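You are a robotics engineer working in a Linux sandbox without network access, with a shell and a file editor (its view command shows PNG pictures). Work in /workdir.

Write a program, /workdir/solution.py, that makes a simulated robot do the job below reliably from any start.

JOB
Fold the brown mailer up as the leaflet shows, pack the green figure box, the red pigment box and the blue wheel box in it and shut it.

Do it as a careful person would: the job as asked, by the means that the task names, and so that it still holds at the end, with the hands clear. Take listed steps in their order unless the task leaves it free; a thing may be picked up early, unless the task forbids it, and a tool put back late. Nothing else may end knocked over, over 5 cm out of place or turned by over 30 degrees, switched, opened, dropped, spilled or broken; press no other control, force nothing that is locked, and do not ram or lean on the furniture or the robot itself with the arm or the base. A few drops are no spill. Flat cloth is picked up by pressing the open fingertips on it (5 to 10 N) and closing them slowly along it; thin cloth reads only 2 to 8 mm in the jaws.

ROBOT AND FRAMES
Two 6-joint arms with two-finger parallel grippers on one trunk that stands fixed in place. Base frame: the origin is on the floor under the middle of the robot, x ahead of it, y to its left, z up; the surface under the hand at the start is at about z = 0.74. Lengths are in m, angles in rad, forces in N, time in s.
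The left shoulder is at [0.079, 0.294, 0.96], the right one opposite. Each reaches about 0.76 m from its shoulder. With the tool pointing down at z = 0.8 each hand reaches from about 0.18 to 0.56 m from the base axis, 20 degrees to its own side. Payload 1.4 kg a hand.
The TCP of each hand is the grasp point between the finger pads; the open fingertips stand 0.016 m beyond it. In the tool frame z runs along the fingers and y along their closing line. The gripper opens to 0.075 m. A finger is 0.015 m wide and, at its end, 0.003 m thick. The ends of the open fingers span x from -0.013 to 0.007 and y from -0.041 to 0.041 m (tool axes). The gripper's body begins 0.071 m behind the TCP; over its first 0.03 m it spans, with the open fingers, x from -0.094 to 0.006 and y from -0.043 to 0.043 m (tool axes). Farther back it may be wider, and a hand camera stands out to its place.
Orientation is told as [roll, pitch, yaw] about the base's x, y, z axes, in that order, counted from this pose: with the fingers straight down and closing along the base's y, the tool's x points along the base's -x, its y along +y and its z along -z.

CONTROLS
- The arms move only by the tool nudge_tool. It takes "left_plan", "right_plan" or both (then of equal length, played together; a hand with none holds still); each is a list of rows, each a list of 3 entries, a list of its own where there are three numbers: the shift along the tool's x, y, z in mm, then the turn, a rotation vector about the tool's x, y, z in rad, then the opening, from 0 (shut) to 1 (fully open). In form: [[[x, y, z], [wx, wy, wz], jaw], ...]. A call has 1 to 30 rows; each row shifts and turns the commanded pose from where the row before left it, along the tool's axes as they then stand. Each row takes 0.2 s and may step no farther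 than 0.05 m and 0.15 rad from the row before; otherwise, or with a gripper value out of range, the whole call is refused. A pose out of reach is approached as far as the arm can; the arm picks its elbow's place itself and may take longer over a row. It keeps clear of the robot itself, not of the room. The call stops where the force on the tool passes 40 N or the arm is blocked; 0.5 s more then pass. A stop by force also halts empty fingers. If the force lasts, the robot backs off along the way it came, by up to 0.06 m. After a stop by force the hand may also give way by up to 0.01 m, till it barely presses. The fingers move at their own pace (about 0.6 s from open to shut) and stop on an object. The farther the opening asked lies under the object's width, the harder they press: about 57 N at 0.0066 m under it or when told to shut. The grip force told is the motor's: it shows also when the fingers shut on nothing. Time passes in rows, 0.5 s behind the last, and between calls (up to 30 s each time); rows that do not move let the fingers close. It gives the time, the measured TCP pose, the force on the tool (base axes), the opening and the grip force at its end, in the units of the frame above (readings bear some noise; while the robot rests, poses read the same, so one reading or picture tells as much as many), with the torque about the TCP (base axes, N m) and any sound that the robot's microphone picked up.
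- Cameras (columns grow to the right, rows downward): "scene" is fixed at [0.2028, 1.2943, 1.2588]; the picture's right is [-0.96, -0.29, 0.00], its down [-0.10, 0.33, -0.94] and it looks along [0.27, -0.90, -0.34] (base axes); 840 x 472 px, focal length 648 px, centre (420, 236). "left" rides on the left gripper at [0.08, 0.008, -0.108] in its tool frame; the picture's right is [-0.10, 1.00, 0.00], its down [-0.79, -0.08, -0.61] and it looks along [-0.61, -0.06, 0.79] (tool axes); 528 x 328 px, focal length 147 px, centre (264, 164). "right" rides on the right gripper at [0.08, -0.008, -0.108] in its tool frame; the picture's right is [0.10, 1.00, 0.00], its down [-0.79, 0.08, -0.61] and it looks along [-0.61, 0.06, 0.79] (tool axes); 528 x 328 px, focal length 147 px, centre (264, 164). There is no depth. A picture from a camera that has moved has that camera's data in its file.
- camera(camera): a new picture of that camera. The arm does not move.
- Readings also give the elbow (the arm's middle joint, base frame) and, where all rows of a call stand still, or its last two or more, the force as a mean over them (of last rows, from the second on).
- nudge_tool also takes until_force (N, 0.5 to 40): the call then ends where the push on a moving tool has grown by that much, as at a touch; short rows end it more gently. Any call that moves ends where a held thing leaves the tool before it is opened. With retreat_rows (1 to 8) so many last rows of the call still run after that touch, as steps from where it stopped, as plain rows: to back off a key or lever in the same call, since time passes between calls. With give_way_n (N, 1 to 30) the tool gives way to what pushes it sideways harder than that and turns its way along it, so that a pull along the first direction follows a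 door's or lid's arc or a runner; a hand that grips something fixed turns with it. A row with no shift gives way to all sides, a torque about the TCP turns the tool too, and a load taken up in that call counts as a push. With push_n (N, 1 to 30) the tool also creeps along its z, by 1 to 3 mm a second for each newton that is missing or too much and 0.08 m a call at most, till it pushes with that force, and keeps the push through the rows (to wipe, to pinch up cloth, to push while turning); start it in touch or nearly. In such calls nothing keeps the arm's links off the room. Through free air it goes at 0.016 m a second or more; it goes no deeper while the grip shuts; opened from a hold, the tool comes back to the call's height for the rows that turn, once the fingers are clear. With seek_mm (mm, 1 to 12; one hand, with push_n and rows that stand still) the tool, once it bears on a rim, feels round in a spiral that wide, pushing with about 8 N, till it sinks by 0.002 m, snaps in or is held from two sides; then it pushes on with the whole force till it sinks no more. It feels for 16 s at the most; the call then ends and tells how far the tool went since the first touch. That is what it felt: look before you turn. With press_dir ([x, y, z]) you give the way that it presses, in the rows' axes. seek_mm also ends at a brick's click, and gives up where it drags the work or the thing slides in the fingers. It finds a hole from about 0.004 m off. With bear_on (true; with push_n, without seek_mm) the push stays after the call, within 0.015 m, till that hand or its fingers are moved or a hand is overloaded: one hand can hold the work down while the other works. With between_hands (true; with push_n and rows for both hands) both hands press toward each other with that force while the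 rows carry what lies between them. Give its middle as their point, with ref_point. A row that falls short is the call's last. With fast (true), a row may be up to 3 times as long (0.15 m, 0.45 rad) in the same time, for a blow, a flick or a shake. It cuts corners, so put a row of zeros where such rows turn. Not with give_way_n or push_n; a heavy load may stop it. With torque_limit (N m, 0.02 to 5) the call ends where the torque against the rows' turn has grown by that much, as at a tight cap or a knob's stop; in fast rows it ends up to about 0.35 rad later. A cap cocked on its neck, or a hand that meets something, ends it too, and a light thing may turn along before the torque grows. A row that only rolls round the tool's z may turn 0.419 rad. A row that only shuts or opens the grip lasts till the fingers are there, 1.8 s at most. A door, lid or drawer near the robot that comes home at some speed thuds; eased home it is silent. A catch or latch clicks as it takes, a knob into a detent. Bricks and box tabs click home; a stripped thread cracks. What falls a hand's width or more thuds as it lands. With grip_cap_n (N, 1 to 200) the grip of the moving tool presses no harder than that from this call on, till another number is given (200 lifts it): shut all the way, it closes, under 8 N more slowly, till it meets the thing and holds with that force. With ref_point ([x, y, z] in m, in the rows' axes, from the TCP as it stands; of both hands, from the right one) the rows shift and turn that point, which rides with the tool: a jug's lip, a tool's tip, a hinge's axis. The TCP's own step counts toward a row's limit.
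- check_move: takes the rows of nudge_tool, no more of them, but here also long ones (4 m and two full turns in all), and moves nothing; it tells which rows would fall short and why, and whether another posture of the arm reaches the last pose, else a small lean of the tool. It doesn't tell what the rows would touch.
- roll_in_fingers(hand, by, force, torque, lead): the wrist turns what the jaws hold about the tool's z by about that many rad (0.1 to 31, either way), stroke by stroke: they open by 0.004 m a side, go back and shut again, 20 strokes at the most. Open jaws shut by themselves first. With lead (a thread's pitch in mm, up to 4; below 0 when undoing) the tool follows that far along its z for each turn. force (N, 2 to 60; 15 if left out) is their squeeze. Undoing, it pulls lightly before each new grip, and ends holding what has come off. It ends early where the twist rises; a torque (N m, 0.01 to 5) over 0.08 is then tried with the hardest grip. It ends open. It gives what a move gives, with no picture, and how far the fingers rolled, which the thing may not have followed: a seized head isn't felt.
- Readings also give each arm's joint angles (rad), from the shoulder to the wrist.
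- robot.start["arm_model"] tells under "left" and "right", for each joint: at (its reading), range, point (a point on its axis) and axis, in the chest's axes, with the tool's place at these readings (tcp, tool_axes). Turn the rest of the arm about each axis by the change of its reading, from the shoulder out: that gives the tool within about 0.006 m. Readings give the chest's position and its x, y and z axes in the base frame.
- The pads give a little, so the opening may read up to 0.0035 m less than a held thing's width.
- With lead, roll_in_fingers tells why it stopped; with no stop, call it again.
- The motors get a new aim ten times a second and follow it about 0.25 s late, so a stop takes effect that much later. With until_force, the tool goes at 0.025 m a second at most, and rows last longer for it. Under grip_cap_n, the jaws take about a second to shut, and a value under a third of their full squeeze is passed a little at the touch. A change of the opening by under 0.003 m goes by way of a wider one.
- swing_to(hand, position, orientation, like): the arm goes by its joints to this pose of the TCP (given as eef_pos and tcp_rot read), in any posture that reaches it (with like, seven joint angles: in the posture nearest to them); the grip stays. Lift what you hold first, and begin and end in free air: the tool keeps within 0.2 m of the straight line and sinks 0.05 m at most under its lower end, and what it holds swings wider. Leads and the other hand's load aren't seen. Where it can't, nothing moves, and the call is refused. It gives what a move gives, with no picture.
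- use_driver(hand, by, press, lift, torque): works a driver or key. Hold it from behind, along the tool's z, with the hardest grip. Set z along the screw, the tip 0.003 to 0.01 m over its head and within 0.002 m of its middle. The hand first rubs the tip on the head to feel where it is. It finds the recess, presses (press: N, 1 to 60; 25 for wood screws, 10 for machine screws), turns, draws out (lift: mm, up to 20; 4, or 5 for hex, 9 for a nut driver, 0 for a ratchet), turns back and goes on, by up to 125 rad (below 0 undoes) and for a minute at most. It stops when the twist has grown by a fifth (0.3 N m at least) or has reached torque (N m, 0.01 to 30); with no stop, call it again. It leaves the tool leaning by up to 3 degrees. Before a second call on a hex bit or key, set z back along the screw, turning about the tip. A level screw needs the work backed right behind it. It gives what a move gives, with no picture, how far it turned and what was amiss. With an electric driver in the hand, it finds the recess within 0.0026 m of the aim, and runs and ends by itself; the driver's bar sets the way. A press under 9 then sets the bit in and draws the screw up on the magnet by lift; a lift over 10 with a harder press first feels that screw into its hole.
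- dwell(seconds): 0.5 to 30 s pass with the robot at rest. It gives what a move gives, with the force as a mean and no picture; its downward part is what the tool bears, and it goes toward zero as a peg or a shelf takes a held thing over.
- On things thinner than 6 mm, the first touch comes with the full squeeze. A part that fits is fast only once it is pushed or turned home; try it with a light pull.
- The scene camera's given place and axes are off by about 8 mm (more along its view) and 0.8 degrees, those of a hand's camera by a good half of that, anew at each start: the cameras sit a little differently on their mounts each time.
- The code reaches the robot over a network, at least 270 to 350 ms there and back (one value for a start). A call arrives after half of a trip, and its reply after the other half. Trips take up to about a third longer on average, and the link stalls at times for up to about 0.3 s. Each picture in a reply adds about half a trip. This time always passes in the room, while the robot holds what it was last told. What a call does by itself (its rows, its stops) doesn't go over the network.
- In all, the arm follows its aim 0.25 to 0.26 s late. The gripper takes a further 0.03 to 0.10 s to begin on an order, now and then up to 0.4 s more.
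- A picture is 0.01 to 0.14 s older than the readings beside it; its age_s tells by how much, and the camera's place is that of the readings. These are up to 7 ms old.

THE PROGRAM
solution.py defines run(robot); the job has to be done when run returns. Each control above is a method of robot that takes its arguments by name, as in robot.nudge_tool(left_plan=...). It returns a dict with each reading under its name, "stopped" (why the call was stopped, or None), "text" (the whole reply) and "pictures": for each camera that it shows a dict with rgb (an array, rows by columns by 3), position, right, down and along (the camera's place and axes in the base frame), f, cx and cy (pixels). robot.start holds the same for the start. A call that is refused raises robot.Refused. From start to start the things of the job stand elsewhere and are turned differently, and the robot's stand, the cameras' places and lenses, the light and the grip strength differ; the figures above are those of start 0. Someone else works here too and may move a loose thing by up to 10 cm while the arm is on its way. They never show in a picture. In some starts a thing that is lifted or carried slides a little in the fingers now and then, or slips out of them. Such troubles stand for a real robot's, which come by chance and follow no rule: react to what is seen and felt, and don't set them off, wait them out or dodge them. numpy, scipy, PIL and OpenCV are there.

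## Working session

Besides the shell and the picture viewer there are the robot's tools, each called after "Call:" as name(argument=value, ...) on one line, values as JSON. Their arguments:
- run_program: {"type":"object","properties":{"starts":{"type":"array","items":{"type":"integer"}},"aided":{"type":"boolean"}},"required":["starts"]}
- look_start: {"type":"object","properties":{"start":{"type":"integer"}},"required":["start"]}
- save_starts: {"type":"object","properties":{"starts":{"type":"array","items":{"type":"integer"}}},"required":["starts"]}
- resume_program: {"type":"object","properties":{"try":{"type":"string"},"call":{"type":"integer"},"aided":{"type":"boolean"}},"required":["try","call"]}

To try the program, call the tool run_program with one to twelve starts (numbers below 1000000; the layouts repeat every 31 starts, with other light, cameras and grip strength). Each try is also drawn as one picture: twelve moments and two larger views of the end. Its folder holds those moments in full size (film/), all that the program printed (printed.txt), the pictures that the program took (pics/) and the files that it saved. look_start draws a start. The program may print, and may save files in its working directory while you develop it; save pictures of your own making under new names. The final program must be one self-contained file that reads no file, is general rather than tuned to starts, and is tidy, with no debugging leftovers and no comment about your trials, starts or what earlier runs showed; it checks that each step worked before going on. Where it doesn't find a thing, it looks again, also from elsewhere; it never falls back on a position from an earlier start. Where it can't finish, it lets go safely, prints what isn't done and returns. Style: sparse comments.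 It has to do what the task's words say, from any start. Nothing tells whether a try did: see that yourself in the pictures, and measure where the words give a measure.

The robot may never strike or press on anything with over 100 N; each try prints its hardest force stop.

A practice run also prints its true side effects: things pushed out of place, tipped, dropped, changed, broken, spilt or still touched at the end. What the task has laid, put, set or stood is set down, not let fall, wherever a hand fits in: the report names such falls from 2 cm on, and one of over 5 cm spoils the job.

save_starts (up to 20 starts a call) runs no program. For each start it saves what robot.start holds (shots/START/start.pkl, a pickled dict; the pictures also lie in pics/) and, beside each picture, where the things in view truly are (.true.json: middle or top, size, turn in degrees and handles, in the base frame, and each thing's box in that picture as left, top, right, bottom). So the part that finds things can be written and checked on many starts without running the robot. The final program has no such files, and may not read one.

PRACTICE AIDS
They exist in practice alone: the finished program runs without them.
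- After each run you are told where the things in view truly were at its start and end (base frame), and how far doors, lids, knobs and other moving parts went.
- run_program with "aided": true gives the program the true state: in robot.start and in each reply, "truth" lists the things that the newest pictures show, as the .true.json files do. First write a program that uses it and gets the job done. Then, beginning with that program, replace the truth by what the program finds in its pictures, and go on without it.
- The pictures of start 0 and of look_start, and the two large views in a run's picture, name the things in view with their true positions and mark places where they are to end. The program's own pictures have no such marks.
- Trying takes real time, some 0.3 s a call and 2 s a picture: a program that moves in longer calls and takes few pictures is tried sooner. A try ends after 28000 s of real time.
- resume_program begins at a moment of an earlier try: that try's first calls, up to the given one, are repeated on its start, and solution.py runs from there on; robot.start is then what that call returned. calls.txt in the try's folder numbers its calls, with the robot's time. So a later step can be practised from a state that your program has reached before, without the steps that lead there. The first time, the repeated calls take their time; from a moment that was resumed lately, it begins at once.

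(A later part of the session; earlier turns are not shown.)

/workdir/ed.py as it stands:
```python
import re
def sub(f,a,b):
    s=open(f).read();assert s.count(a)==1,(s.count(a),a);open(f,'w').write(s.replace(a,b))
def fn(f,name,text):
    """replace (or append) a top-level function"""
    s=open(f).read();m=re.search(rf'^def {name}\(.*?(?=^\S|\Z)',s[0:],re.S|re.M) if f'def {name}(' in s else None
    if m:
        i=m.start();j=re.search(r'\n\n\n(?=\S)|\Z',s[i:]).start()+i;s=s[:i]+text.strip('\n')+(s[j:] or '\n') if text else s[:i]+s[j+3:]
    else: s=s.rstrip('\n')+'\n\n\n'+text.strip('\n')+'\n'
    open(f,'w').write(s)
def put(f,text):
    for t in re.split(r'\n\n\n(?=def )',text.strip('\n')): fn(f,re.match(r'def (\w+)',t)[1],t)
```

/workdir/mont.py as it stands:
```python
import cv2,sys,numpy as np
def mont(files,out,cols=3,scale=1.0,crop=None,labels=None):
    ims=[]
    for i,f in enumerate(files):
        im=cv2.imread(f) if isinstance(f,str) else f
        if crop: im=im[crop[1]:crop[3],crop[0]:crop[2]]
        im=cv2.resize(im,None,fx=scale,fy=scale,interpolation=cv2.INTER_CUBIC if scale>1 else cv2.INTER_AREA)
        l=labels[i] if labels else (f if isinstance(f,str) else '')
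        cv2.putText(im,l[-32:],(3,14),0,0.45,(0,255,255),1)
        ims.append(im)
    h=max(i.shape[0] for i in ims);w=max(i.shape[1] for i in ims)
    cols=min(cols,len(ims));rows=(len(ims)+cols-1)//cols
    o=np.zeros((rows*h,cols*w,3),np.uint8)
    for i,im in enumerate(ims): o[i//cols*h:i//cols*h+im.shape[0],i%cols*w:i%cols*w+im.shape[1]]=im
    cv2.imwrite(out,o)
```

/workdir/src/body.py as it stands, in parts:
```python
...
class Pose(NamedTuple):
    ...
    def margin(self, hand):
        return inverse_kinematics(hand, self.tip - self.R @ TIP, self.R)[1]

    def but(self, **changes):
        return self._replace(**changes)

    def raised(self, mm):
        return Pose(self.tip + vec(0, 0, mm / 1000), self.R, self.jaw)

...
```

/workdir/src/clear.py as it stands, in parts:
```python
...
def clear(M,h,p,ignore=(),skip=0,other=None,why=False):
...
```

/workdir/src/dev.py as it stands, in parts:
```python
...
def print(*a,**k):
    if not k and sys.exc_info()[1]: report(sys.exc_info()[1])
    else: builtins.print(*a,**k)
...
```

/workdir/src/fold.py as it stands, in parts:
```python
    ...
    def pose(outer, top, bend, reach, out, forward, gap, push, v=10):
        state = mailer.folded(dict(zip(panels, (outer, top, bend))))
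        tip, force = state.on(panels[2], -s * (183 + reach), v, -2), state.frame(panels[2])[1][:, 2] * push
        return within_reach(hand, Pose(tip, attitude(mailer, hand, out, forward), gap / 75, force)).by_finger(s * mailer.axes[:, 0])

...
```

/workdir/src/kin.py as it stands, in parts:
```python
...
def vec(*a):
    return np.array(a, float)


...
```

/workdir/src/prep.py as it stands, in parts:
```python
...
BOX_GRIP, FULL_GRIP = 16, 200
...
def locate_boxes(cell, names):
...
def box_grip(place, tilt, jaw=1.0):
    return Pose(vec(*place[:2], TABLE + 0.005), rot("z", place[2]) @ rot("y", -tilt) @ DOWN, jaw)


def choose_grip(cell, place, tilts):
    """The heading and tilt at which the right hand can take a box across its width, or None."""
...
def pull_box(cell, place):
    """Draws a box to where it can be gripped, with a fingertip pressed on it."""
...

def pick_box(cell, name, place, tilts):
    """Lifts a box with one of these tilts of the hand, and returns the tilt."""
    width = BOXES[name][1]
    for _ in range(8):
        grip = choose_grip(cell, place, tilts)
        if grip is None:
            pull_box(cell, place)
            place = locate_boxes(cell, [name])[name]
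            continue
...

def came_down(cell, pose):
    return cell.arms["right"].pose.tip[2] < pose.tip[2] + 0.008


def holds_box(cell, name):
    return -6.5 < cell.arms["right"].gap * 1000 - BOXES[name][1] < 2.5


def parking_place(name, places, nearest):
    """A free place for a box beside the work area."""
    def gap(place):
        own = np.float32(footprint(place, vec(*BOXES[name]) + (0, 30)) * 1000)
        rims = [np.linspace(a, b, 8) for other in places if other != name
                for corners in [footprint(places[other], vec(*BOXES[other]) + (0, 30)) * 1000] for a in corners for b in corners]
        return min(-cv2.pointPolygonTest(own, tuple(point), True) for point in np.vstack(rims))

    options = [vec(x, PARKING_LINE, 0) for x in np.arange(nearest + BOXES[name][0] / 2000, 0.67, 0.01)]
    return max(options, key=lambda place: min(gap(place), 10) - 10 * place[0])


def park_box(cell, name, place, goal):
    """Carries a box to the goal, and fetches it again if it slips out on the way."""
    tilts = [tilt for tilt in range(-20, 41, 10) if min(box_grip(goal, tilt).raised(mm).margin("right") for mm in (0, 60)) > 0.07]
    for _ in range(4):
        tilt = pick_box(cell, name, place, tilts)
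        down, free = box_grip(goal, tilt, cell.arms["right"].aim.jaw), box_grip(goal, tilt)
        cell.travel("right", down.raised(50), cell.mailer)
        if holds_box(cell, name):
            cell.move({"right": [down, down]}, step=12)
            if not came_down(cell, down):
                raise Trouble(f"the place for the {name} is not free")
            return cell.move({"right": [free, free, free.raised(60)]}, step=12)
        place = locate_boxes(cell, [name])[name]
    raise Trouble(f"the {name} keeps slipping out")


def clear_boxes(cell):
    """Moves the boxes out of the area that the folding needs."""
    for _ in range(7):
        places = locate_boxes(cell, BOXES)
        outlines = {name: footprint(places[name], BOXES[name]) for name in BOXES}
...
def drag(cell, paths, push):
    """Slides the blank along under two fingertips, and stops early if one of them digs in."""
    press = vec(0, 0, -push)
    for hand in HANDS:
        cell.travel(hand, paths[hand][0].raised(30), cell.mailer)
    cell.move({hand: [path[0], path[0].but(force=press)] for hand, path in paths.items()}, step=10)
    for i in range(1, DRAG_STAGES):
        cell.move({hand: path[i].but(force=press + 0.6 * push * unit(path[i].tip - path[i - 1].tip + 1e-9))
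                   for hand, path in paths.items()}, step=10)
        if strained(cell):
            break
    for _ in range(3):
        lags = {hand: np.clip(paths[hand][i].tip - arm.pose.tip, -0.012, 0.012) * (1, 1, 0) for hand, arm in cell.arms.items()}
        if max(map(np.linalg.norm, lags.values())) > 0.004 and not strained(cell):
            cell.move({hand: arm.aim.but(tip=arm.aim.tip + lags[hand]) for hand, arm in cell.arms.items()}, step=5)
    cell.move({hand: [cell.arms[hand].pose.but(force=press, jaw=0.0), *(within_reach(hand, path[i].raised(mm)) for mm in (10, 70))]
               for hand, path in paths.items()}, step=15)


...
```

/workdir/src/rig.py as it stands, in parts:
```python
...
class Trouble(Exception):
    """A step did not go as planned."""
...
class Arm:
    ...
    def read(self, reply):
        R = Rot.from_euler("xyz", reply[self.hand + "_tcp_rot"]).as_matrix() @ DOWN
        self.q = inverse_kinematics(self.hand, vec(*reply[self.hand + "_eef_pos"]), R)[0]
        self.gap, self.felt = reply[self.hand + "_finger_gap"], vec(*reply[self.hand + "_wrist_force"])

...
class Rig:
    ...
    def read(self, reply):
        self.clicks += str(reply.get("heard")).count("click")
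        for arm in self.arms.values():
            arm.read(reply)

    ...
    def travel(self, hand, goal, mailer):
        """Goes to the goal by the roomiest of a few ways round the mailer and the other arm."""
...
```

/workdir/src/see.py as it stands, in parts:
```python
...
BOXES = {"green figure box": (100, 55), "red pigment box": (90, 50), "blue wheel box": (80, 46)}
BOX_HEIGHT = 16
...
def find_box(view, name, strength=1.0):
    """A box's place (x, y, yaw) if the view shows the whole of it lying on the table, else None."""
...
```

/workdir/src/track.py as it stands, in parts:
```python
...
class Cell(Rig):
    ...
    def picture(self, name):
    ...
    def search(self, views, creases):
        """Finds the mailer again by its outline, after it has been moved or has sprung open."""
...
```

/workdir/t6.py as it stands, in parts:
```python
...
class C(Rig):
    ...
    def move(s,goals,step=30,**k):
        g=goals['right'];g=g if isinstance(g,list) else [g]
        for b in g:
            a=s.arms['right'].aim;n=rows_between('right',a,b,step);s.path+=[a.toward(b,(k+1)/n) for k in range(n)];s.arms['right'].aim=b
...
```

```bash
cd /workdir && cat > pl2.py <<'E'
import re,glob,sys
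for d in sorted(glob.glob(f'runs/{sys.argv[1]}*')):
    o=[]
    for l in open(d+'/log.txt'):
        w=l.split()
        b=' '.join(re.findall(r'(?:GRE|RED|BLU):\S+',l));b=re.sub(r'(\w)\w\w:',r'\1',b)
        if l.startswith('DROP'): o.append(f'\n DROP {w[1]}>{w[4]}')
        elif l.startswith(('TROUBLE','## F')): o.append('!'+l[8:75].strip())
        elif l.startswith('pull_box'): o.append('PULL['+b+']')
        elif b and w[0] in('pick','pick_box','park_box','pack_box'):
            g=re.search(r' g(\d+)',l);g=g and g[1]
            if w[0]!='pick' or int(g or 0)>70: o.append(f'{w[0][:4]}{g}[{b}]') if w[0]!='park_box' or int(g or 0)>70 else None
    print(d,*o)
E
python pl2.py 148
```

```text
runs/148_start185 pick75[G387,-220,748,-21,0] pick50[G386,-226,748,-21,0] 
 DROP green>red pick54[G385,-227,799,-21,0] pick50[R309,-44,799,-180,0] park74[R417,-321,748,180,0] pick45[B532,-84,797,-172,0] 
 DROP blue>green pick75[B296,-315,764,179,0] pick75[B296,-321,764,179,0] pick54[G309,-315,800,0,0 B297,-315,816,179,0] pick75[G307,-315,748,0,0 B295,-315,764,179,0] PULL[G372,-227,748,0,0 R438,-316,748,166,0 B364,-222,764,180,0] pick54[G373,-222,798,0,0 B365,-219,814,179,0] pick75[G373,-222,748,0,0 B365,-219,764,180,0] PULL[G444,-188,748,0,0 B438,-184,764,180,0] pick54[G445,-183,798,0,0 B438,-180,814,180,0] pick75[G447,-182,748,0,0 B441,-180,764,180,0] PULL[G400,-213,748,-1,0 B376,-216,764,178,0] pick54[G400,-216,799,-1,0 B376,-218,815,178,0] pick75[G400,-216,748,-1,0 B376,-218,764,178,0] PULL[G470,-236,748,-2,0 B448,-241,764,177,0] !131 the blue wheel box could not be picked up park_box pick pick_bo pick54[G467,-242,797,-3,1 B446,-245,813,177,1] pick75[G469,-242,748,-3,0 B447,-245,764,177,0] PULL[G409,-211,748,-3,0 B373,-215,764,176,0] pick54[G409,-217,800,-2,0 B373,-219,816,176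,0] pick75[G408,-217,748,-2,0 B372,-219,764,176,0] PULL[G440,-283,748,-3,0 R442,-337,748,176,0 B404,-286,764,175,0] PULL[B383,-224,748,174,0] pick45[B384,-225,798,174,0] park75[B577,-318,748,-180,0] pick48[G440,-285,748,-5,0 R442,-339,748,175,0] pick75[G441,-280,748,-5,0 R441,-344,748,176,0] pick54[G438,-284,791,-6,1] park75[G339,-324,748,0,0]
runs/148_start187 pick54[G293,-235,801,125,0] 
 DROP green>red pick75[G351,-154,758,91,22] PULL[G402,-224,757,91,21 R447,-231,748,92,0] pick56[G400,-224,802,91,22] park75[G305,-325,748,179,0] pick50[R442,-231,799,92,0] 
 DROP red>green pick75[R341,-313,764,159,0] pick50[G307,-321,748,177,0 R342,-315,806,158,1] park75[R415,-329,748,178,0] pick45[B488,-69,797,-57,1] park75[B504,-331,748,-1,0]
runs/148_start195 pick45[B512,-240,798,57,0] pick54[G379,-132,799,136,0] 
 DROP green>blue pick75[G338,-309,764,-175,0] pick54[G341,-309,815,-175,0 B358,-311,748,2,0] park75[G468,-319,748,180,0] pick50[R576,-99,796,164,1] 
 DROP red>blue pick75[R374,-300,764,-175,0] pick50[R371,-301,813,-175,0 B356,-304,748,6,0] park75[R566,-317,748,-179,0]
runs/148_start196 pick54[G381,-178,800,-176,0] 
 DROP green>red pick75[G498,-172,764,-105,0] pick54[G496,-172,812,-105,1 R498,-168,748,-104,0] park75[G351,-330,748,179,0] pick50[R497,-168,796,-104,1] 
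 DROP red>green pick75[R348,-343,764,-153,0] PULL[G385,-244,748,179,0 R384,-251,764,-153,0] PULL[G421,-166,748,179,0 R421,-172,764,-153,0] PULL[R397,-232,748,-165,0] PULL[G429,-134,748,-169,0 R426,-188,748,-169,0] !112 the red pigment box could not be picked up park_box pick pick_b PULL[R372,-259,748,-170,0] pick50[R374,-261,800,-169,0] pick54[G430,-133,798,-169,0] park75[G462,-333,748,177,0] pick45[B609,-105,795,31,1] 
 DROP blue>red pick75[B355,-369,758,-6,25] PULL[B366,-314,779,-7,90] pick50[R354,-327,801,180,0 B368,-312,832,-5,90] pick75[R355,-328,748,180,0 B368,-312,779,-5,90] PULL[B379,-272,748,-7,180] !233 stopped in row 7 (right hand): the force on the tool passed its PULL[] pick45[B413,-193,799,-6,180] park75[B572,-334,748,-1,180]
```

```bash
cd /workdir && python - <<'E'
from ed import *
s=open('src/prep.py').read()
i=s.index('def pick_box');j=s.index('def parking_place')
s=s[:i]+'''def came_down(cell, pose):
    return cell.arms["right"].pose.tip[2] < pose.tip[2] + 0.008


def holds_box(cell, name):
    return -6.5 < cell.arms["right"].gap * 1000 - BOXES[name][1] < 2.5


def lifts_box(cell, name, place, tilt):
    """If the fingers meet something else, the box may lie on another one; failing that, it is pulled clear."""
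    width = BOXES[name][1]
    for level in (0, BOX_HEIGHT):
        wide = box_grip(place, tilt).raised(level)
        shut = wide.but(jaw=(width - 9) / 75)
        cell.move({"right": [wide.raised(25), wide]}, step=12)
        if came_down(cell, wide):
            cell.move({"right": [shut] * 6 + [shut.raised(50)]}, step=12, grip_cap_n=BOX_GRIP)
            if holds_box(cell, name):
                cell.picked_at = shut
                return True
            gone = cell.arms["right"].gap * 1000 < width
            cell.move({"right": [shut, wide, wide]}, step=12)
            if gone:
                break
    cell.move({"right": wide.raised(60)}, step=12)
    if level:
        pull_box(cell, place)
    return False


def pick_box(cell, name, place, tilts):
    """Lifts a box with one of these tilts of the hand, and returns the tilt."""
    for _ in range(8):
        grip = choose_grip(cell, place, tilts)
        if grip is None:
            pull_box(cell, place)
            place = locate_boxes(cell, [name])[name]
            continue
        heading, tilt = grip
        cell.travel("right", box_grip(vec(*place[:2], heading), tilt).raised(65), cell.mailer)
        near = find_box(cell.picture("right"), name)
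        if near is None:
            near = locate_boxes(cell, [name])[name]
            cell.travel("right", box_grip(vec(*place[:2], heading), tilt).raised(65), cell.mailer)
        near[2] = heading + (near[2] - heading + 90) % 180 - 90
        if np.linalg.norm((near - place)[:2]) > 0.02 or abs(near[2] - heading) > 15 or box_grip(near, tilt).margin("right") < 0.04:
            place = near
        elif lifts_box(cell, name, near, tilt):
            return tilt
        else:
            place = locate_boxes(cell, [name])[name]
    raise Trouble(f"the {name} could not be picked up")


'''+s[j:]
open('src/prep.py','w').write(s)
sub('src/pack.py','for _ in range(3):','for _ in range(5):')
E
./x "$(sed s/NDROP/3/ pile.txt)
chain(c,7,8)" -r 142_start172:7
```

```text
resume 142_start172 386
```

Call:
resume_program(try="142_start172", call=386, aided=true)

```text
start 172: the program ran to its end; ended at 1176 s after 106 calls; force stops 0; side effects: none; picture: runs/149_start172/film.png
truly, at the start (base frame, m): brown mailer middle [0.352, 0.31, 0.741], turned -109.0 degrees; green figure box middle [0.452, 0.054, 0.748], turned 165.0 degrees; brown mailer inside top [0.356, 0.308, 0.743], turned -109.0 degrees; red pigment box middle [0.491, -0.234, 0.748], turned 4.0 degrees; blue wheel box middle [0.55, -0.087, 0.748], turned -33.0 degrees; brown mailer back wall middle [0.445, 0.278, 0.741], turned to -0.0 degrees (shut 90.0, open 0.0); brown mailer front wall middle [0.259, 0.341, 0.741], turned to 0.0 degrees (shut 90.0, open 0.0); brown mailer right outer wall middle [0.307, 0.177, 0.741], turned to 0.0 degrees (shut 90.0, open 0.0); brown mailer right back ear middle [0.403, 0.158, 0.741], turned to 0.0 degrees (shut 90.0, open 0.0);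 brown mailer left outer wall middle [0.397, 0.442, 0.741], turned to 0.0 degrees (shut 90.0, open 0.0); brown mailer left back ear middle [0.484, 0.399, 0.741], turned to 0.0 degrees (shut 90.0, open 0.0); brown mailer lid middle [0.536, 0.247, 0.741], turned to -0.0 degrees (shut 90.0, open 0.0); brown mailer right front ear middle [0.219, 0.22, 0.741], turned to -0.0 degrees (shut 90.0, open 0.0); brown mailer right wall top middle [0.294, 0.139, 0.741], turned to 0.0 degrees (shut 90.0, open 0.0); brown mailer left front ear middle [0.301, 0.461, 0.741], turned to -0.0 degrees (shut 90.0, open 0.0); brown mailer left wall top middle [0.41, 0.48, 0.741], turned to 0.0 degrees (shut 90.0, open 0.0)
truly, at the end (base frame, m): brown mailer middle [0.412, -0.011, 0.741], turned -110.0 degrees; green figure box middle [0.403, -0.034, 0.751], turned -110.0 degrees; brown mailer inside top [0.416, -0.012, 0.743], turned -110.0 degrees; red pigment box middle [0.4, -0.034, 0.767], turned 72.0 degrees; blue wheel box middle [0.404, -0.022, 0.783], turned 70.0 degrees; brown mailer left wall top middle [0.446, 0.083, 0.815], turned to 84.1 degrees (shut 90.0, open 0.0); brown mailer front wall middle [0.351, 0.011, 0.778], turned to 84.0 degrees (shut 90.0, open 0.0); brown mailer left inner wall middle [0.445, 0.08, 0.779], turned to 95.3 degrees (shut 90.0, open 0.0); brown mailer back wall middle [0.474, -0.033, 0.778], turned to 84.1 degrees (shut 90.0, open 0.0); brown mailer lid middle [0.51, -0.046, 0.863], turned to -29.3 degrees (shut 90.0, open 0.0); brown mailer left front ear middle [0.411, 0.096, 0.779], turned to 89.5 degrees (shut 90.0, open 0.0); brown mailer left outer wall middle [0.447, 0.087, 0.778], turned to 89.6 degrees (shut 90.0, open 0.0); brown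 mailer right wall top middle [0.379, -0.105, 0.815], turned to 84.5 degrees (shut 90.0, open 0.0); brown mailer right inner wall middle [0.38, -0.102, 0.779], turned to 94.9 degrees (shut 90.0, open 0.0); brown mailer left lid wing middle [0.55, 0.067, 0.863], turned to 0.1 degrees (shut 90.0, open 0.0); brown mailer right lid wing middle [0.467, -0.157, 0.866], turned to 9.2 degrees (shut 90.0, open 0.0)
truly, parts that move: brown mailer back wall turns from 90 (shut) to 0 (open) degrees: -0 at the start, -0 to 148 on the way, 84.1 at the end; brown mailer front wall turns from 90 (shut) to 0 (open) degrees: 0 at the start, 0 to 94.2 on the way, 84 at the end; brown mailer right outer wall turns from 90 (shut) to 0 (open) degrees: 0 at the start, 0 to 90.3 on the way, 89.6 at the end; brown mailer right back ear turns from 90 (shut) to 0 (open) degrees: 0 at the start, -27.8 to 90 on the way, 89.5 at the end; brown mailer left outer wall turns from 90 (shut) to 0 (open) degrees: 0 at the start, -0.2 to 90.2 on the way, 89.6 at the end; brown mailer left back ear turns from 90 (shut) to 0 (open) degrees: 0 at the start, -11.1 to 119.5 on the way, 89.5 at the end; brown mailer lid turns from 90 (shut) to 0 (open) degrees: -0 at the start, -58.5 to 0.3 on the way, -29.3 at the end; brown mailer right front ear turns from 90 (shut) to 0 (open) degrees: -0 at the start, -0 to 167 on the way, 89.5 at the end
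```

Call:
resume_program(try="142_start172", call=386, aided=true)

```text
start 172: the program ran to its end; ended at 1173 s after 109 calls; force stops 0; side effects: none; picture: runs/150_start172/film.png
truly, at the start (base frame, m): brown mailer middle [0.352, 0.31, 0.741], turned -109.0 degrees; green figure box middle [0.452, 0.054, 0.748], turned 165.0 degrees; brown mailer inside top [0.356, 0.308, 0.743], turned -109.0 degrees; red pigment box middle [0.491, -0.234, 0.748], turned 4.0 degrees; blue wheel box middle [0.55, -0.087, 0.748], turned -33.0 degrees; brown mailer back wall middle [0.445, 0.278, 0.741], turned to -0.0 degrees (shut 90.0, open 0.0); brown mailer front wall middle [0.259, 0.341, 0.741], turned to 0.0 degrees (shut 90.0, open 0.0); brown mailer right outer wall middle [0.307, 0.177, 0.741], turned to 0.0 degrees (shut 90.0, open 0.0); brown mailer right back ear middle [0.403, 0.158, 0.741], turned to 0.0 degrees (shut 90.0, open 0.0); brown mailer left outer wall middle [0.397, 0.442, 0.741], turned to 0.0 degrees (shut 90.0, open 0.0); brown mailer left back ear middle [0.484, 0.399, 0.741], turned to 0.0 degrees (shut 90.0, open 0.0); brown mailer lid middle [0.536, 0.247, 0.741], turned to -0.0 degrees (shut 90.0, open 0.0); brown mailer right front ear middle [0.219, 0.22, 0.741], turned to -0.0 degrees (shut 90.0, open 0.0); brown mailer right wall top middle [0.294, 0.139, 0.741], turned to 0.0 degrees (shut 90.0, open 0.0); brown mailer left front ear middle [0.301, 0.461, 0.741], turned to -0.0 degrees (shut 90.0, open 0.0); brown mailer left wall top middle [0.41, 0.48, 0.741], turned to 0.0 degrees (shut 90.0, open 0.0)
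truly, at the end (base frame, m): brown mailer middle [0.414, -0.012, 0.741], turned -110.0 degrees; green figure box middle [0.404, -0.034, 0.751], turned -111.0 degrees; brown mailer inside top [0.418, -0.013, 0.743], turned -110.0 degrees; red pigment box middle [0.399, -0.038, 0.767], turned 70.0 degrees; blue wheel box middle [0.405, -0.023, 0.783], turned 69.0 degrees; brown mailer left wall top middle [0.448, 0.082, 0.815], turned to 84.0 degrees (shut 90.0, open 0.0); brown mailer front wall middle [0.353, 0.01, 0.778], turned to 84.0 degrees (shut 90.0, open 0.0); brown mailer left inner wall middle [0.447, 0.079, 0.779], turned to 95.4 degrees (shut 90.0, open 0.0); brown mailer lid middle [0.512, -0.047, 0.863], turned to -29.3 degrees (shut 90.0, open 0.0); brown mailer back wall middle [0.476, -0.034, 0.778], turned to 84.1 degrees (shut 90.0, open 0.0); brown mailer left front ear middle [0.412, 0.095, 0.779], turned to 89.5 degrees (shut 90.0, open 0.0); brown mailer left outer wall middle [0.449, 0.085, 0.778], turned to 89.6 degrees (shut 90.0, open 0.0); brown mailer right wall top middle [0.38, -0.107, 0.815], turned to 84.5 degrees (shut 90.0, open 0.0); brown mailer right inner wall middle [0.382, -0.103, 0.779], turned to 94.9 degrees (shut 90.0, open 0.0); brown mailer left lid wing middle [0.552, 0.065, 0.863], turned to 0.1 degrees (shut 90.0, open 0.0); brown mailer right back ear middle [0.416, -0.119, 0.779], turned to 89.5 degrees (shut 90.0, open 0.0)
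truly, parts that move: brown mailer back wall turns from 90 (shut) to 0 (open) degrees: -0 at the start, -0 to 84.1 on the way, 84.1 at the end; brown mailer front wall turns from 90 (shut) to 0 (open) degrees: 0 at the start, 0 to 84 on the way, 84 at the end; brown mailer right outer wall turns from 90 (shut) to 0 (open) degrees: 0 at the start, 0 to 89.6 on the way, 89.6 at the end; brown mailer right back ear turns from 90 (shut) to 0 (open) degrees: 0 at the start, 0 to 89.5 on the way, 89.5 at the end; brown mailer left outer wall turns from 90 (shut) to 0 (open) degrees: 0 at the start, 0 to 90.1 on the way, 89.6 at the end; brown mailer left back ear turns from 90 (shut) to 0 (open) degrees: 0 at the start, 0 to 89.7 on the way, 89.5 at the end; brown mailer lid turns from 90 (shut) to 0 (open) degrees: -0 at the start, -29.3 to -0 on the way, -29.3 at the end; brown mailer right front ear turns from 90 (shut) to 0 (open) degrees: -0 at the start, -0 to 89.5 on the way, 89.5 at the end
```

Call:
resume_program(try="142_start172", call=386, aided=true)

```text
start 172: the program ran to its end; ended at 1167 s after 105 calls; force stops 0; side effects: none; picture: runs/151_start172/film.png
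truly, at the start (base frame, m): brown mailer middle [0.352, 0.31, 0.741], turned -109.0 degrees; green figure box middle [0.452, 0.054, 0.748], turned 165.0 degrees; brown mailer inside top [0.356, 0.308, 0.743], turned -109.0 degrees; red pigment box middle [0.491, -0.234, 0.748], turned 4.0 degrees; blue wheel box middle [0.55, -0.087, 0.748], turned -33.0 degrees; brown mailer back wall middle [0.445, 0.278, 0.741], turned to -0.0 degrees (shut 90.0, open 0.0); brown mailer front wall middle [0.259, 0.341, 0.741], turned to 0.0 degrees (shut 90.0, open 0.0); brown mailer right outer wall middle [0.307, 0.177, 0.741], turned to 0.0 degrees (shut 90.0, open 0.0); brown mailer right back ear middle [0.403, 0.158, 0.741], turned to 0.0 degrees (shut 90.0, open 0.0); brown mailer left outer wall middle [0.397, 0.442, 0.741], turned to 0.0 degrees (shut 90.0, open 0.0); brown mailer left back ear middle [0.484, 0.399, 0.741], turned to 0.0 degrees (shut 90.0, open 0.0); brown mailer lid middle [0.536, 0.247, 0.741], turned to -0.0 degrees (shut 90.0, open 0.0); brown mailer right front ear middle [0.219, 0.22, 0.741], turned to -0.0 degrees (shut 90.0, open 0.0); brown mailer right wall top middle [0.294, 0.139, 0.741], turned to 0.0 degrees (shut 90.0, open 0.0); brown mailer left front ear middle [0.301, 0.461, 0.741], turned to -0.0 degrees (shut 90.0, open 0.0); brown mailer left wall top middle [0.41, 0.48, 0.741], turned to 0.0 degrees (shut 90.0, open 0.0)
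truly, at the end (base frame, m): brown mailer middle [0.413, -0.012, 0.741], turned -110.0 degrees; green figure box middle [0.405, -0.032, 0.751], turned -110.0 degrees; brown mailer inside top [0.417, -0.013, 0.743], turned -110.0 degrees; red pigment box middle [0.396, -0.046, 0.767], turned 73.0 degrees; blue wheel box middle [0.406, -0.026, 0.783], turned 69.0 degrees; brown mailer left wall top middle [0.447, 0.082, 0.815], turned to 84.0 degrees (shut 90.0, open 0.0); brown mailer front wall middle [0.352, 0.01, 0.778], turned to 84.0 degrees (shut 90.0, open 0.0); brown mailer left inner wall middle [0.446, 0.079, 0.779], turned to 95.4 degrees (shut 90.0, open 0.0); brown mailer back wall middle [0.475, -0.034, 0.778], turned to 84.1 degrees (shut 90.0, open 0.0); brown mailer lid middle [0.511, -0.047, 0.863], turned to -29.3 degrees (shut 90.0, open 0.0); brown mailer left front ear middle [0.412, 0.095, 0.779], turned to 89.5 degrees (shut 90.0, open 0.0); brown mailer left outer wall middle [0.448, 0.085, 0.778], turned to 89.6 degrees (shut 90.0, open 0.0); brown mailer right wall top middle [0.38, -0.107, 0.815], turned to 84.5 degrees (shut 90.0, open 0.0); brown mailer right inner wall middle [0.381, -0.103, 0.779], turned to 94.9 degrees (shut 90.0, open 0.0); brown mailer left lid wing middle [0.551, 0.066, 0.863], turned to 0.1 degrees (shut 90.0, open 0.0); brown mailer right lid wing middle [0.468, -0.158, 0.866], turned to 9.2 degrees (shut 90.0, open 0.0)
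truly, parts that move: brown mailer back wall turns from 90 (shut) to 0 (open) degrees: -0 at the start, -0 to 84.1 on the way, 84.1 at the end; brown mailer front wall turns from 90 (shut) to 0 (open) degrees: 0 at the start, 0 to 84 on the way, 84 at the end; brown mailer right outer wall turns from 90 (shut) to 0 (open) degrees: 0 at the start, 0 to 89.6 on the way, 89.6 at the end; brown mailer right back ear turns from 90 (shut) to 0 (open) degrees: 0 at the start, 0 to 89.5 on the way, 89.5 at the end; brown mailer left outer wall turns from 90 (shut) to 0 (open) degrees: 0 at the start, 0 to 90.2 on the way, 89.6 at the end; brown mailer left back ear turns from 90 (shut) to 0 (open) degrees: 0 at the start, 0 to 89.8 on the way, 89.5 at the end; brown mailer lid turns from 90 (shut) to 0 (open) degrees: -0 at the start, -29.3 to -0 on the way, -29.3 at the end; brown mailer right front ear turns from 90 (shut) to 0 (open) degrees: -0 at the start, -0 to 89.5 on the way, 89.5 at the end
```

```bash
cd /workdir && for r in 149 150 151; do python pl2.py ${r}_; done
```

```text
runs/149_start172 
 DROP green>blue pick75[G461,-281,761,160,17] pack56[G361,-297,803,-158,28] pack56[G332,-240,815,-109,28] pack56[G396,-37,843,-109,21] pack62[G403,-34,751,-110,0] 
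 DROP red>blue pick74[R485,-325,764,28,0] pack50[R363,-298,807,23,13] pack50[R331,-235,817,72,14] pack50[R395,-31,844,72,2] pack57[R400,-34,767,72,0] pack45[B373,-293,803,21,14] pack45[B332,-225,814,70,14] pack45[B397,-21,840,70,1] pack53[B404,-22,783,70,0]
runs/150_start172 
 DROP green>red pick75[G335,-290,763,160,20] pack56[G363,-295,803,-160,29] pack56[G333,-241,814,-112,29] pack56[G398,-36,841,-112,21] pack62[G404,-34,751,-111,0] 
 DROP red>blue pick74[R455,-318,764,-26,0] pack50[R360,-299,805,21,15] pack50[R329,-241,819,70,16] pack50[R394,-35,846,70,3] pack57[R399,-38,767,70,0] pack45[B372,-293,806,20,15] pack45[B336,-227,818,69,15] pack45[B398,-22,841,69,1] pack53[B405,-23,783,69,0]
runs/151_start172 
 DROP green>blue pick75[G477,-310,764,-173,0] pack54[G365,-296,816,-159,14] pack54[G334,-240,827,-110,14] pack54[G402,-32,853,-110,1] pack62[G403,-32,751,-110,0] 
 DROP red>blue pick75[R475,-329,764,-26,0] pack51[R354,-302,817,25,7] pack51[R329,-247,828,74,7] pack51[R391,-44,850,74,2] pack57[G405,-32,751,-110,0 R396,-46,767,73,0] pack45[B372,-294,801,20,14] pack45[B335,-229,811,69,14] pack45[B399,-24,836,69,1] pack53[B406,-26,783,69,0]
```

```bash
cd /workdir && cat final x pile.txt pl2.py ver.py picks.py && ls && diff -r src bak/src_146
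```

```text
#!/bin/sh
cd /workdir; for p in $(cat parts); do cat src/$p.py; done > solution.py
#!/usr/bin/env python
"""./x 'body of main(c)' [-r RUN:mark] [-s fn,fn] [-d dry args...]"""
import sys,os,glob,pickle,base64
a=sys.argv[1:];dry=a[a.index('-d')+1:] if '-d' in a else None;a=a[:a.index('-d')] if dry is not None else a;R=None
if '-r' in a:
    run,m=a[a.index('-r')+1].split(':');d=glob.glob(f'runs/{run}*')[0];m,*at=m.split('@');n,st=pickle.load(open(d+'/marks.pkl','rb'))[m]
    if at:
        n=int(at[0]);s=pickle.loads(st);s['aims']=[x[2] for x in pickle.load(open(d+'/calls.pkl','rb')) if x[0]<=n][-1];st=pickle.dumps(s)
    R=(n,base64.b64encode(st));print('resume',d[5:],n)
S=[s[:12] for s in a[a.index('-s')+1].split(',')] if '-s' in a else []
src=''.join(open(f'src/{f}.py').read() for f in open('parts').read().split()+['dev'])
open('solution.py','w').write(src+f'RESUME={R}\nSPLIT={S}\ndef main(c):\n    '+a[0].replace('\n','\n    ')+'\n')
if dry is not None: os.execvp('python',['python','dry.py']+dry)
G=globals();_pick=G['pick_box'];rng=np.random.default_rng();left=[NDROP];done=set()
def pick(c,name,place,tilts):
    t=_pick(c,name,place,tilts);others=[n for n in BOXES if n!=name and n not in c.packed]
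    if left[0] and others and name not in done:
        o=spy.T[others[rng.integers(len(others))]];j=c.arms['right'].aim.jaw;k=rng.choice([.15,1,1])
        goal=box_grip(vec(*o['centre'][:2],(o['yaw']+90)%180-90)+k*rng.uniform(-1,1,3)*(.04,.03,35),t,j).raised(50)
        if goal.margin('right')>.06 and clearances('right',goal,None)['room']>10:
            left[0]-=1;done.add(name);c.travel('right',goal,c.mailer);say('DROP',name,o['name']);c.move({'right':[goal.but(jaw=1.0)]*3});c.move({'right':[goal.raised(10)]*2})
    return t
G['pick_box']=pick
import re,glob,sys
for d in sorted(glob.glob(f'runs/{sys.argv[1]}*')):
    o=[]
    for l in open(d+'/log.txt'):
        w=l.split()
        b=' '.join(re.findall(r'(?:GRE|RED|BLU):\S+',l));b=re.sub(r'(\w)\w\w:',r'\1',b)
        if l.startswith('DROP'): o.append(f'\n DROP {w[1]}>{w[4]}')
        elif l.startswith(('TROUBLE','## F')): o.append('!'+l[8:75].strip())
        elif l.startswith('pull_box'): o.append('PULL['+b+']')
        elif b and w[0] in('pick','pick_box','park_box','pack_box'):
            g=re.search(r' g(\d+)',l);g=g and g[1]
            if w[0]!='pick' or int(g or 0)>70: o.append(f'{w[0][:4]}{g}[{b}]') if w[0]!='park_box' or int(g or 0)>70 else None
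    print(d,*o)
import sys,glob,os,cv2,numpy as np
from mont import mont
ims=[];L=[]
for d in sorted(glob.glob(f'runs/{sys.argv[1]}_*')):
    fs=sorted(glob.glob(d+'/pics/*.png'),key=lambda p:int(os.path.basename(p).split('_')[0]));k=[f.split('_')[-1][:-4] for f in fs]
    if 'folded, packed' not in open(d+'/printed.txt').read(): continue
    idx=[i for i in range(len(k)-3) if k[i:i+4]==['right','left','scene','right']][-3:]
    row=[cv2.resize(cv2.imread(fs[i+3])[0:180,150:390],(160,120),interpolation=cv2.INTER_AREA) for i in idx]
    e=cv2.imread(sorted(glob.glob(d+'/film/*.png'))[-1]);h,w=e.shape[:2]
    row.append(cv2.resize(e[int(.3*h):int(.76*h),int(.37*w):int(.715*w)],(160,120),interpolation=cv2.INTER_AREA))
    ims.append(np.hstack(row));L.append(d[-3:])
mont(ims,'v/a.png',2,1,labels=L)
import glob,os,re,json,sys,numpy as np
for run in sys.argv[1:]:
    o=[]
    for d in sorted(glob.glob(f'runs/{run}_*')):
        fs=sorted(glob.glob(d+'/pics/*.png'),key=lambda p:int(os.path.basename(p).split('_')[0]));s=''.join(f.split('_')[-1][0] for f in fs)
        n=[int(os.path.basename(f).split('_')[0]) for f in fs]
        k=[m.start() for m in re.finditer('(?=rlsr)',s)][-3:]
        if 'folded, packed' not in open(d+'/printed.txt').read(): continue
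        j=s.rfind('l',0,k[0])
        o.append(f'{d[-3:]}:{n[k[0]]-n[j]},{n[k[1]]-n[k[0]]},{n[k[2]]-n[k[1]]}')
    print(run,*o)
bak
calls.py
chk.py
design.py
dry
dry.py
e1.py
ed.py
ev.py
evtuck.py
exp
fake.py
final
jumps.py
last.py
law.py
lg
lib.py
lq
mk
mont.py
old
parts
picks.py
pics
pile.txt
pl.py
pl2.py
reachmap.py
runs
seq1
sh.py
shots
sim.py
sm
solution.py
src
start0
t1.py
t2.pkl
t2.py
t2_old.pkl
t3.py
t4.py
t5.py
t6.py
t7.py
t8.py
t9.py
tabs.py
tabs2.py
tabs3.py
tips.py
top.py
v
ver.py
vis.py
x
diff -r src/pack.py bak/src_146/pack.py
41c41
<         for _ in range(5):
---
>         for _ in range(3):
diff -r src/prep.py bak/src_146/prep.py
108,109c108
<         room.update(table=30, trunk=room["trunk"] - 15, room=room["room"] + 25)
<         return min(300 * pose.margin("right"), *room.values()) - 10 * pose.R[2, 2]
---
>         return min(300 * pose.margin("right"), room["trunk"] - 15, room["room"] + 25, 30) - 10 * pose.R[2, 2]
113c112
<     way = unit(way) * np.clip(np.linalg.norm(way), 0.09, 0.14)
---
>     way *= min(1, 0.14 / np.linalg.norm(way))
122,151d120
< def came_down(cell, pose):
<     return cell.arms["right"].pose.tip[2] < pose.tip[2] + 0.008
< 
< 
< def holds_box(cell, name):
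<     return -6.5 < cell.arms["right"].gap * 1000 - BOXES[name][1] < 2.5
< 
< 
< def lifts_box(cell, name, place, tilt):
<     """If the fingers meet something else, the box may lie on another one; failing that, it is pulled clear."""
<     width = BOXES[name][1]
<     for level in (0, BOX_HEIGHT):
<         wide = box_grip(place, tilt).raised(level)
<         shut = wide.but(jaw=(width - 9) / 75)
<         cell.move({"right": [wide.raised(25), wide]}, step=12)
<         if came_down(cell, wide):
<             cell.move({"right": [shut] * 6 + [shut.raised(50)]}, step=12, grip_cap_n=BOX_GRIP)
<             if holds_box(cell, name):
<                 cell.picked_at = shut
<                 return True
<             gone = cell.arms["right"].gap * 1000 < width
<             cell.move({"right": [shut, wide, wide]}, step=12)
<             if gone:
<                 break
<     cell.move({"right": wide.raised(60)}, step=12)
<     if level:
<         pull_box(cell, place)
<     return False
< 
< 
153a123
>     width = BOXES[name][1]
167c137,138
<         if np.linalg.norm((near - place)[:2]) > 0.02 or abs(near[2] - heading) > 15 or box_grip(near, tilt).margin("right") < 0.04:
---
>         pose = box_grip(near, tilt)
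>         if np.linalg.norm((near - place)[:2]) > 0.02 or abs(near[2] - heading) > 15 or pose.margin("right") < 0.04:
169,170c140,148
<         elif lifts_box(cell, name, near, tilt):
<             return tilt
---
>             continue
>         shut = pose.but(jaw=(width - 9) / 75)
>         cell.move({"right": [pose.raised(25), pose]}, step=12)
>         if came_down(cell, pose):
>             cell.move({"right": [shut] * 6 + [shut.raised(50)]}, step=12, grip_cap_n=BOX_GRIP)
>             if holds_box(cell, name):
>                 cell.picked_at = shut
>                 return tilt
>             cell.move({"right": [shut, pose, pose, pose.raised(60)]}, step=12)
172c150,152
<             place = locate_boxes(cell, [name])[name]
---
>             cell.move({"right": pose.raised(60)}, step=12)
>             pull_box(cell, near)
>         place = locate_boxes(cell, [name])[name]
175a156,163
> def came_down(cell, pose):
>     return cell.arms["right"].pose.tip[2] < pose.tip[2] + 0.008
> 
> 
> def holds_box(cell, name):
>     return -6.5 < cell.arms["right"].gap * 1000 - BOXES[name][1] < 4
> 
> 
188,203d175
< def park_box(cell, name, place, goal):
<     """Carries a box to the goal, and fetches it again if it slips out on the way."""
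<     tilts = [tilt for tilt in range(-20, 41, 10) if min(box_grip(goal, tilt).raised(mm).margin("right") for mm in (0, 60)) > 0.07]
<     for _ in range(4):
<         tilt = pick_box(cell, name, place, tilts)
<         down, free = box_grip(goal, tilt, cell.arms["right"].aim.jaw), box_grip(goal, tilt)
<         cell.travel("right", down.raised(50), cell.mailer)
<         if holds_box(cell, name):
<             cell.move({"right": [down, down]}, step=12)
<             if not came_down(cell, down):
<                 raise Trouble(f"the place for the {name} is not free")
<             return cell.move({"right": [free, free, free.raised(60)]}, step=12)
<         place = locate_boxes(cell, [name])[name]
<     raise Trouble(f"the {name} keeps slipping out")
< 
< 
214,215c186,196
<         park_box(cell, name, places[name], parking_place(name, places, nearest))
<     raise Trouble("a box is still in the way")
---
>         goal = parking_place(name, places, nearest)
>         tilts = [tilt for tilt in range(-20, 41, 10) if min(box_grip(goal, tilt).raised(mm).margin("right") for mm in (0, 60)) > 0.07]
>         tilt = pick_box(cell, name, places[name], tilts)
>         down, free = box_grip(goal, tilt, cell.arms["right"].aim.jaw), box_grip(goal, tilt)
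>         cell.travel("right", down.raised(50), cell.mailer)
>         if holds_box(cell, name):
>             cell.move({"right": [down, down]}, step=12)
>             if not came_down(cell, down):
>                 raise Trouble(f"the place for the {name} is not free")
>             cell.move({"right": [free, free]})
>         cell.move({"right": free.raised(60)}, step=12)
```

```bash
cd /workdir && ./x "$(sed s/NDROP/3/ pile.txt)
chain(c,0,2)" && tail -20 solution.py | cut -c1-150 && sed -n 95,220p src/prep.py
```

```text
    say('start',spy.changes())
    try: main(c)
    except (Trouble,robot.Refused) as e: say('TROUBLE',str(e)[:150],[f.name+':'+str(f.lineno) for f in traceback.extract_tb(e.__traceback__)][1:-2])
    except Exception: say(repr(sys.exc_info()[1]),[f.name+':'+str(f.lineno) for f in traceback.extract_tb(sys.exc_info()[2])][1:])
    mark('end');pickle.dump(spy.marks,open('marks.pkl','wb'))
    if not spy.dry: pickle.dump(spy.views,open('views.pkl','wb'));pickle.dump(spy.calls,open('calls.pkl','wb'))
RESUME=None
SPLIT=[]
def main(c):
    G=globals();_pick=G['pick_box'];rng=np.random.default_rng();left=[3];done=set()
    def pick(c,name,place,tilts):
        t=_pick(c,name,place,tilts);others=[n for n in BOXES if n!=name and n not in c.packed]
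        if left[0] and others and name not in done:
            o=spy.T[others[rng.integers(len(others))]];j=c.arms['right'].aim.jaw;k=rng.choice([.15,1,1])
            goal=box_grip(vec(*o['centre'][:2],(o['yaw']+90)%180-90)+k*rng.uniform(-1,1,3)*(.04,.03,35),t,j).raised(50)
            if goal.margin('right')>.06 and clearances('right',goal,None)['room']>10:
                left[0]-=1;done.add(name);c.travel('right',goal,c.mailer);say('DROP',name,o['name']);c.move({'right':[goal.but(jaw=1.0)]*3});c.move({'
        return t
    G['pick_box']=pick
    chain(c,0,2)
            pose = box_grip(vec(*place[:2], heading), tilt)
            margin = min(pose.raised(mm).margin("right") for mm in (0, 70))
            room = clearances("right", pose, cell.mailer)
            if margin > 0.07 and room["trunk"] > 35:
                squeeze = max(0, *(-gap if name == "room" else 4 * (8 - gap) for name, gap in room.items() if name != "table"))
                options.append((abs(tilt) + 2 * squeeze - 40 * min(margin, 0.3), heading, tilt))
    return min(options)[1:] if options else None


def pull_box(cell, place):
    """Draws a box to where it can be gripped, with a fingertip pressed on it."""
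    def ease(pose):
        room = clearances("right", pose, cell.mailer)
        room.update(table=30, trunk=room["trunk"] - 15, room=room["room"] + 25)
        return min(300 * pose.margin("right"), *room.values()) - 10 * pose.R[2, 2]

    top, up = vec(*place[:2], TABLE + 0.019), vec(0, 0, 0.04)
    way = vec(0.4, -0.22, top[2]) - top
    way = unit(way) * np.clip(np.linalg.norm(way), 0.09, 0.14)
    points = [top + up, *np.linspace(top, top + way, 4), top + way + up]
    paths = [[leaning("right", point, heading) for point in points] for heading in range(-90, 91, 30)]
    above, *slide, clear = max(paths, key=lambda path: min(map(ease, path)))
    pulling = [pose.but(force=3 * unit(way) - (0, 0, 5)) for pose in slide[1:]]
    cell.travel("right", above, cell.mailer)
    cell.move({"right": [slide[0], slide[0].pressing(5), *pulling, slide[-1], clear]}, step=10)


def came_down(cell, pose):
    return cell.arms["right"].pose.tip[2] < pose.tip[2] + 0.008


def holds_box(cell, name):
    return -6.5 < cell.arms["right"].gap * 1000 - BOXES[name][1] < 2.5


def lifts_box(cell, name, place, tilt):
    """If the fingers meet something else, the box may lie on another one; failing that, it is pulled clear."""
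    width = BOXES[name][1]
    for level in (0, BOX_HEIGHT):
        wide = box_grip(place, tilt).raised(level)
        shut = wide.but(jaw=(width - 9) / 75)
        cell.move({"right": [wide.raised(25), wide]}, step=12)
        if came_down(cell, wide):
            cell.move({"right": [shut] * 6 + [shut.raised(50)]}, step=12, grip_cap_n=BOX_GRIP)
            if holds_box(cell, name):
                cell.picked_at = shut
                return True
            gone = cell.arms["right"].gap * 1000 < width
            cell.move({"right": [shut, wide, wide]}, step=12)
            if gone:
                break
    cell.move({"right": wide.raised(60)}, step=12)
    if level:
        pull_box(cell, place)
    return False


def pick_box(cell, name, place, tilts):
    """Lifts a box with one of these tilts of the hand, and returns the tilt."""
    for _ in range(8):
        grip = choose_grip(cell, place, tilts)
        if grip is None:
            pull_box(cell, place)
            place = locate_boxes(cell, [name])[name]
            continue
        heading, tilt = grip
        cell.travel("right", box_grip(vec(*place[:2], heading), tilt).raised(65), cell.mailer)
        near = find_box(cell.picture("right"), name)
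        if near is None:
            near = locate_boxes(cell, [name])[name]
            cell.travel("right", box_grip(vec(*place[:2], heading), tilt).raised(65), cell.mailer)
        near[2] = heading + (near[2] - heading + 90) % 180 - 90
        if np.linalg.norm((near - place)[:2]) > 0.02 or abs(near[2] - heading) > 15 or box_grip(near, tilt).margin("right") < 0.04:
            place = near
        elif lifts_box(cell, name, near, tilt):
            return tilt
        else:
            place = locate_boxes(cell, [name])[name]
    raise Trouble(f"the {name} could not be picked up")


def parking_place(name, places, nearest):
    """A free place for a box beside the work area."""
    def gap(place):
        own = np.float32(footprint(place, vec(*BOXES[name]) + (0, 30)) * 1000)
        rims = [np.linspace(a, b, 8) for other in places if other != name
                for corners in [footprint(places[other], vec(*BOXES[other]) + (0, 30)) * 1000] for a in corners for b in corners]
        return min(-cv2.pointPolygonTest(own, tuple(point), True) for point in np.vstack(rims))

    options = [vec(x, PARKING_LINE, 0) for x in np.arange(nearest + BOXES[name][0] / 2000, 0.67, 0.01)]
    return max(options, key=lambda place: min(gap(place), 10) - 10 * place[0])


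def park_box(cell, name, place, goal):
    """Carries a box to the goal, and fetches it again if it slips out on the way."""
    tilts = [tilt for tilt in range(-20, 41, 10) if min(box_grip(goal, tilt).raised(mm).margin("right") for mm in (0, 60)) > 0.07]
    for _ in range(4):
        tilt = pick_box(cell, name, place, tilts)
        down, free = box_grip(goal, tilt, cell.arms["right"].aim.jaw), box_grip(goal, tilt)
        cell.travel("right", down.raised(50), cell.mailer)
        if holds_box(cell, name):
            cell.move({"right": [down, down]}, step=12)
            if not came_down(cell, down):
                raise Trouble(f"the place for the {name} is not free")
            return cell.move({"right": [free, free, free.raised(60)]}, step=12)
        place = locate_boxes(cell, [name])[name]
    raise Trouble(f"the {name} keeps slipping out")


def clear_boxes(cell):
    """Moves the boxes out of the area that the folding needs."""
    for _ in range(7):
        places = locate_boxes(cell, BOXES)
        outlines = {name: footprint(places[name], BOXES[name]) for name in BOXES}
        waiting = [name for name in BOXES if outlines[name][:, 1].max() > WORK_EDGE]
        if not waiting:
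            return
        name = min(waiting, key=lambda name: np.linalg.norm(places[name][:2] - (0.35, -0.35)))
        nearest = np.clip(min(outline[:, 0].min() for outline in outlines.values()), 0.26, 0.31)
        park_box(cell, name, places[name], parking_place(name, places, nearest))
    raise Trouble("a box is still in the way")


def drag_paths(cell, goal):
    """For two fingertips pressed on the blank: their poses while it slides to the goal, or None."""
    stages = [Mailer.at(*place) for place in np.linspace(cell.mailer.place, goal, DRAG_STAGES)]
```

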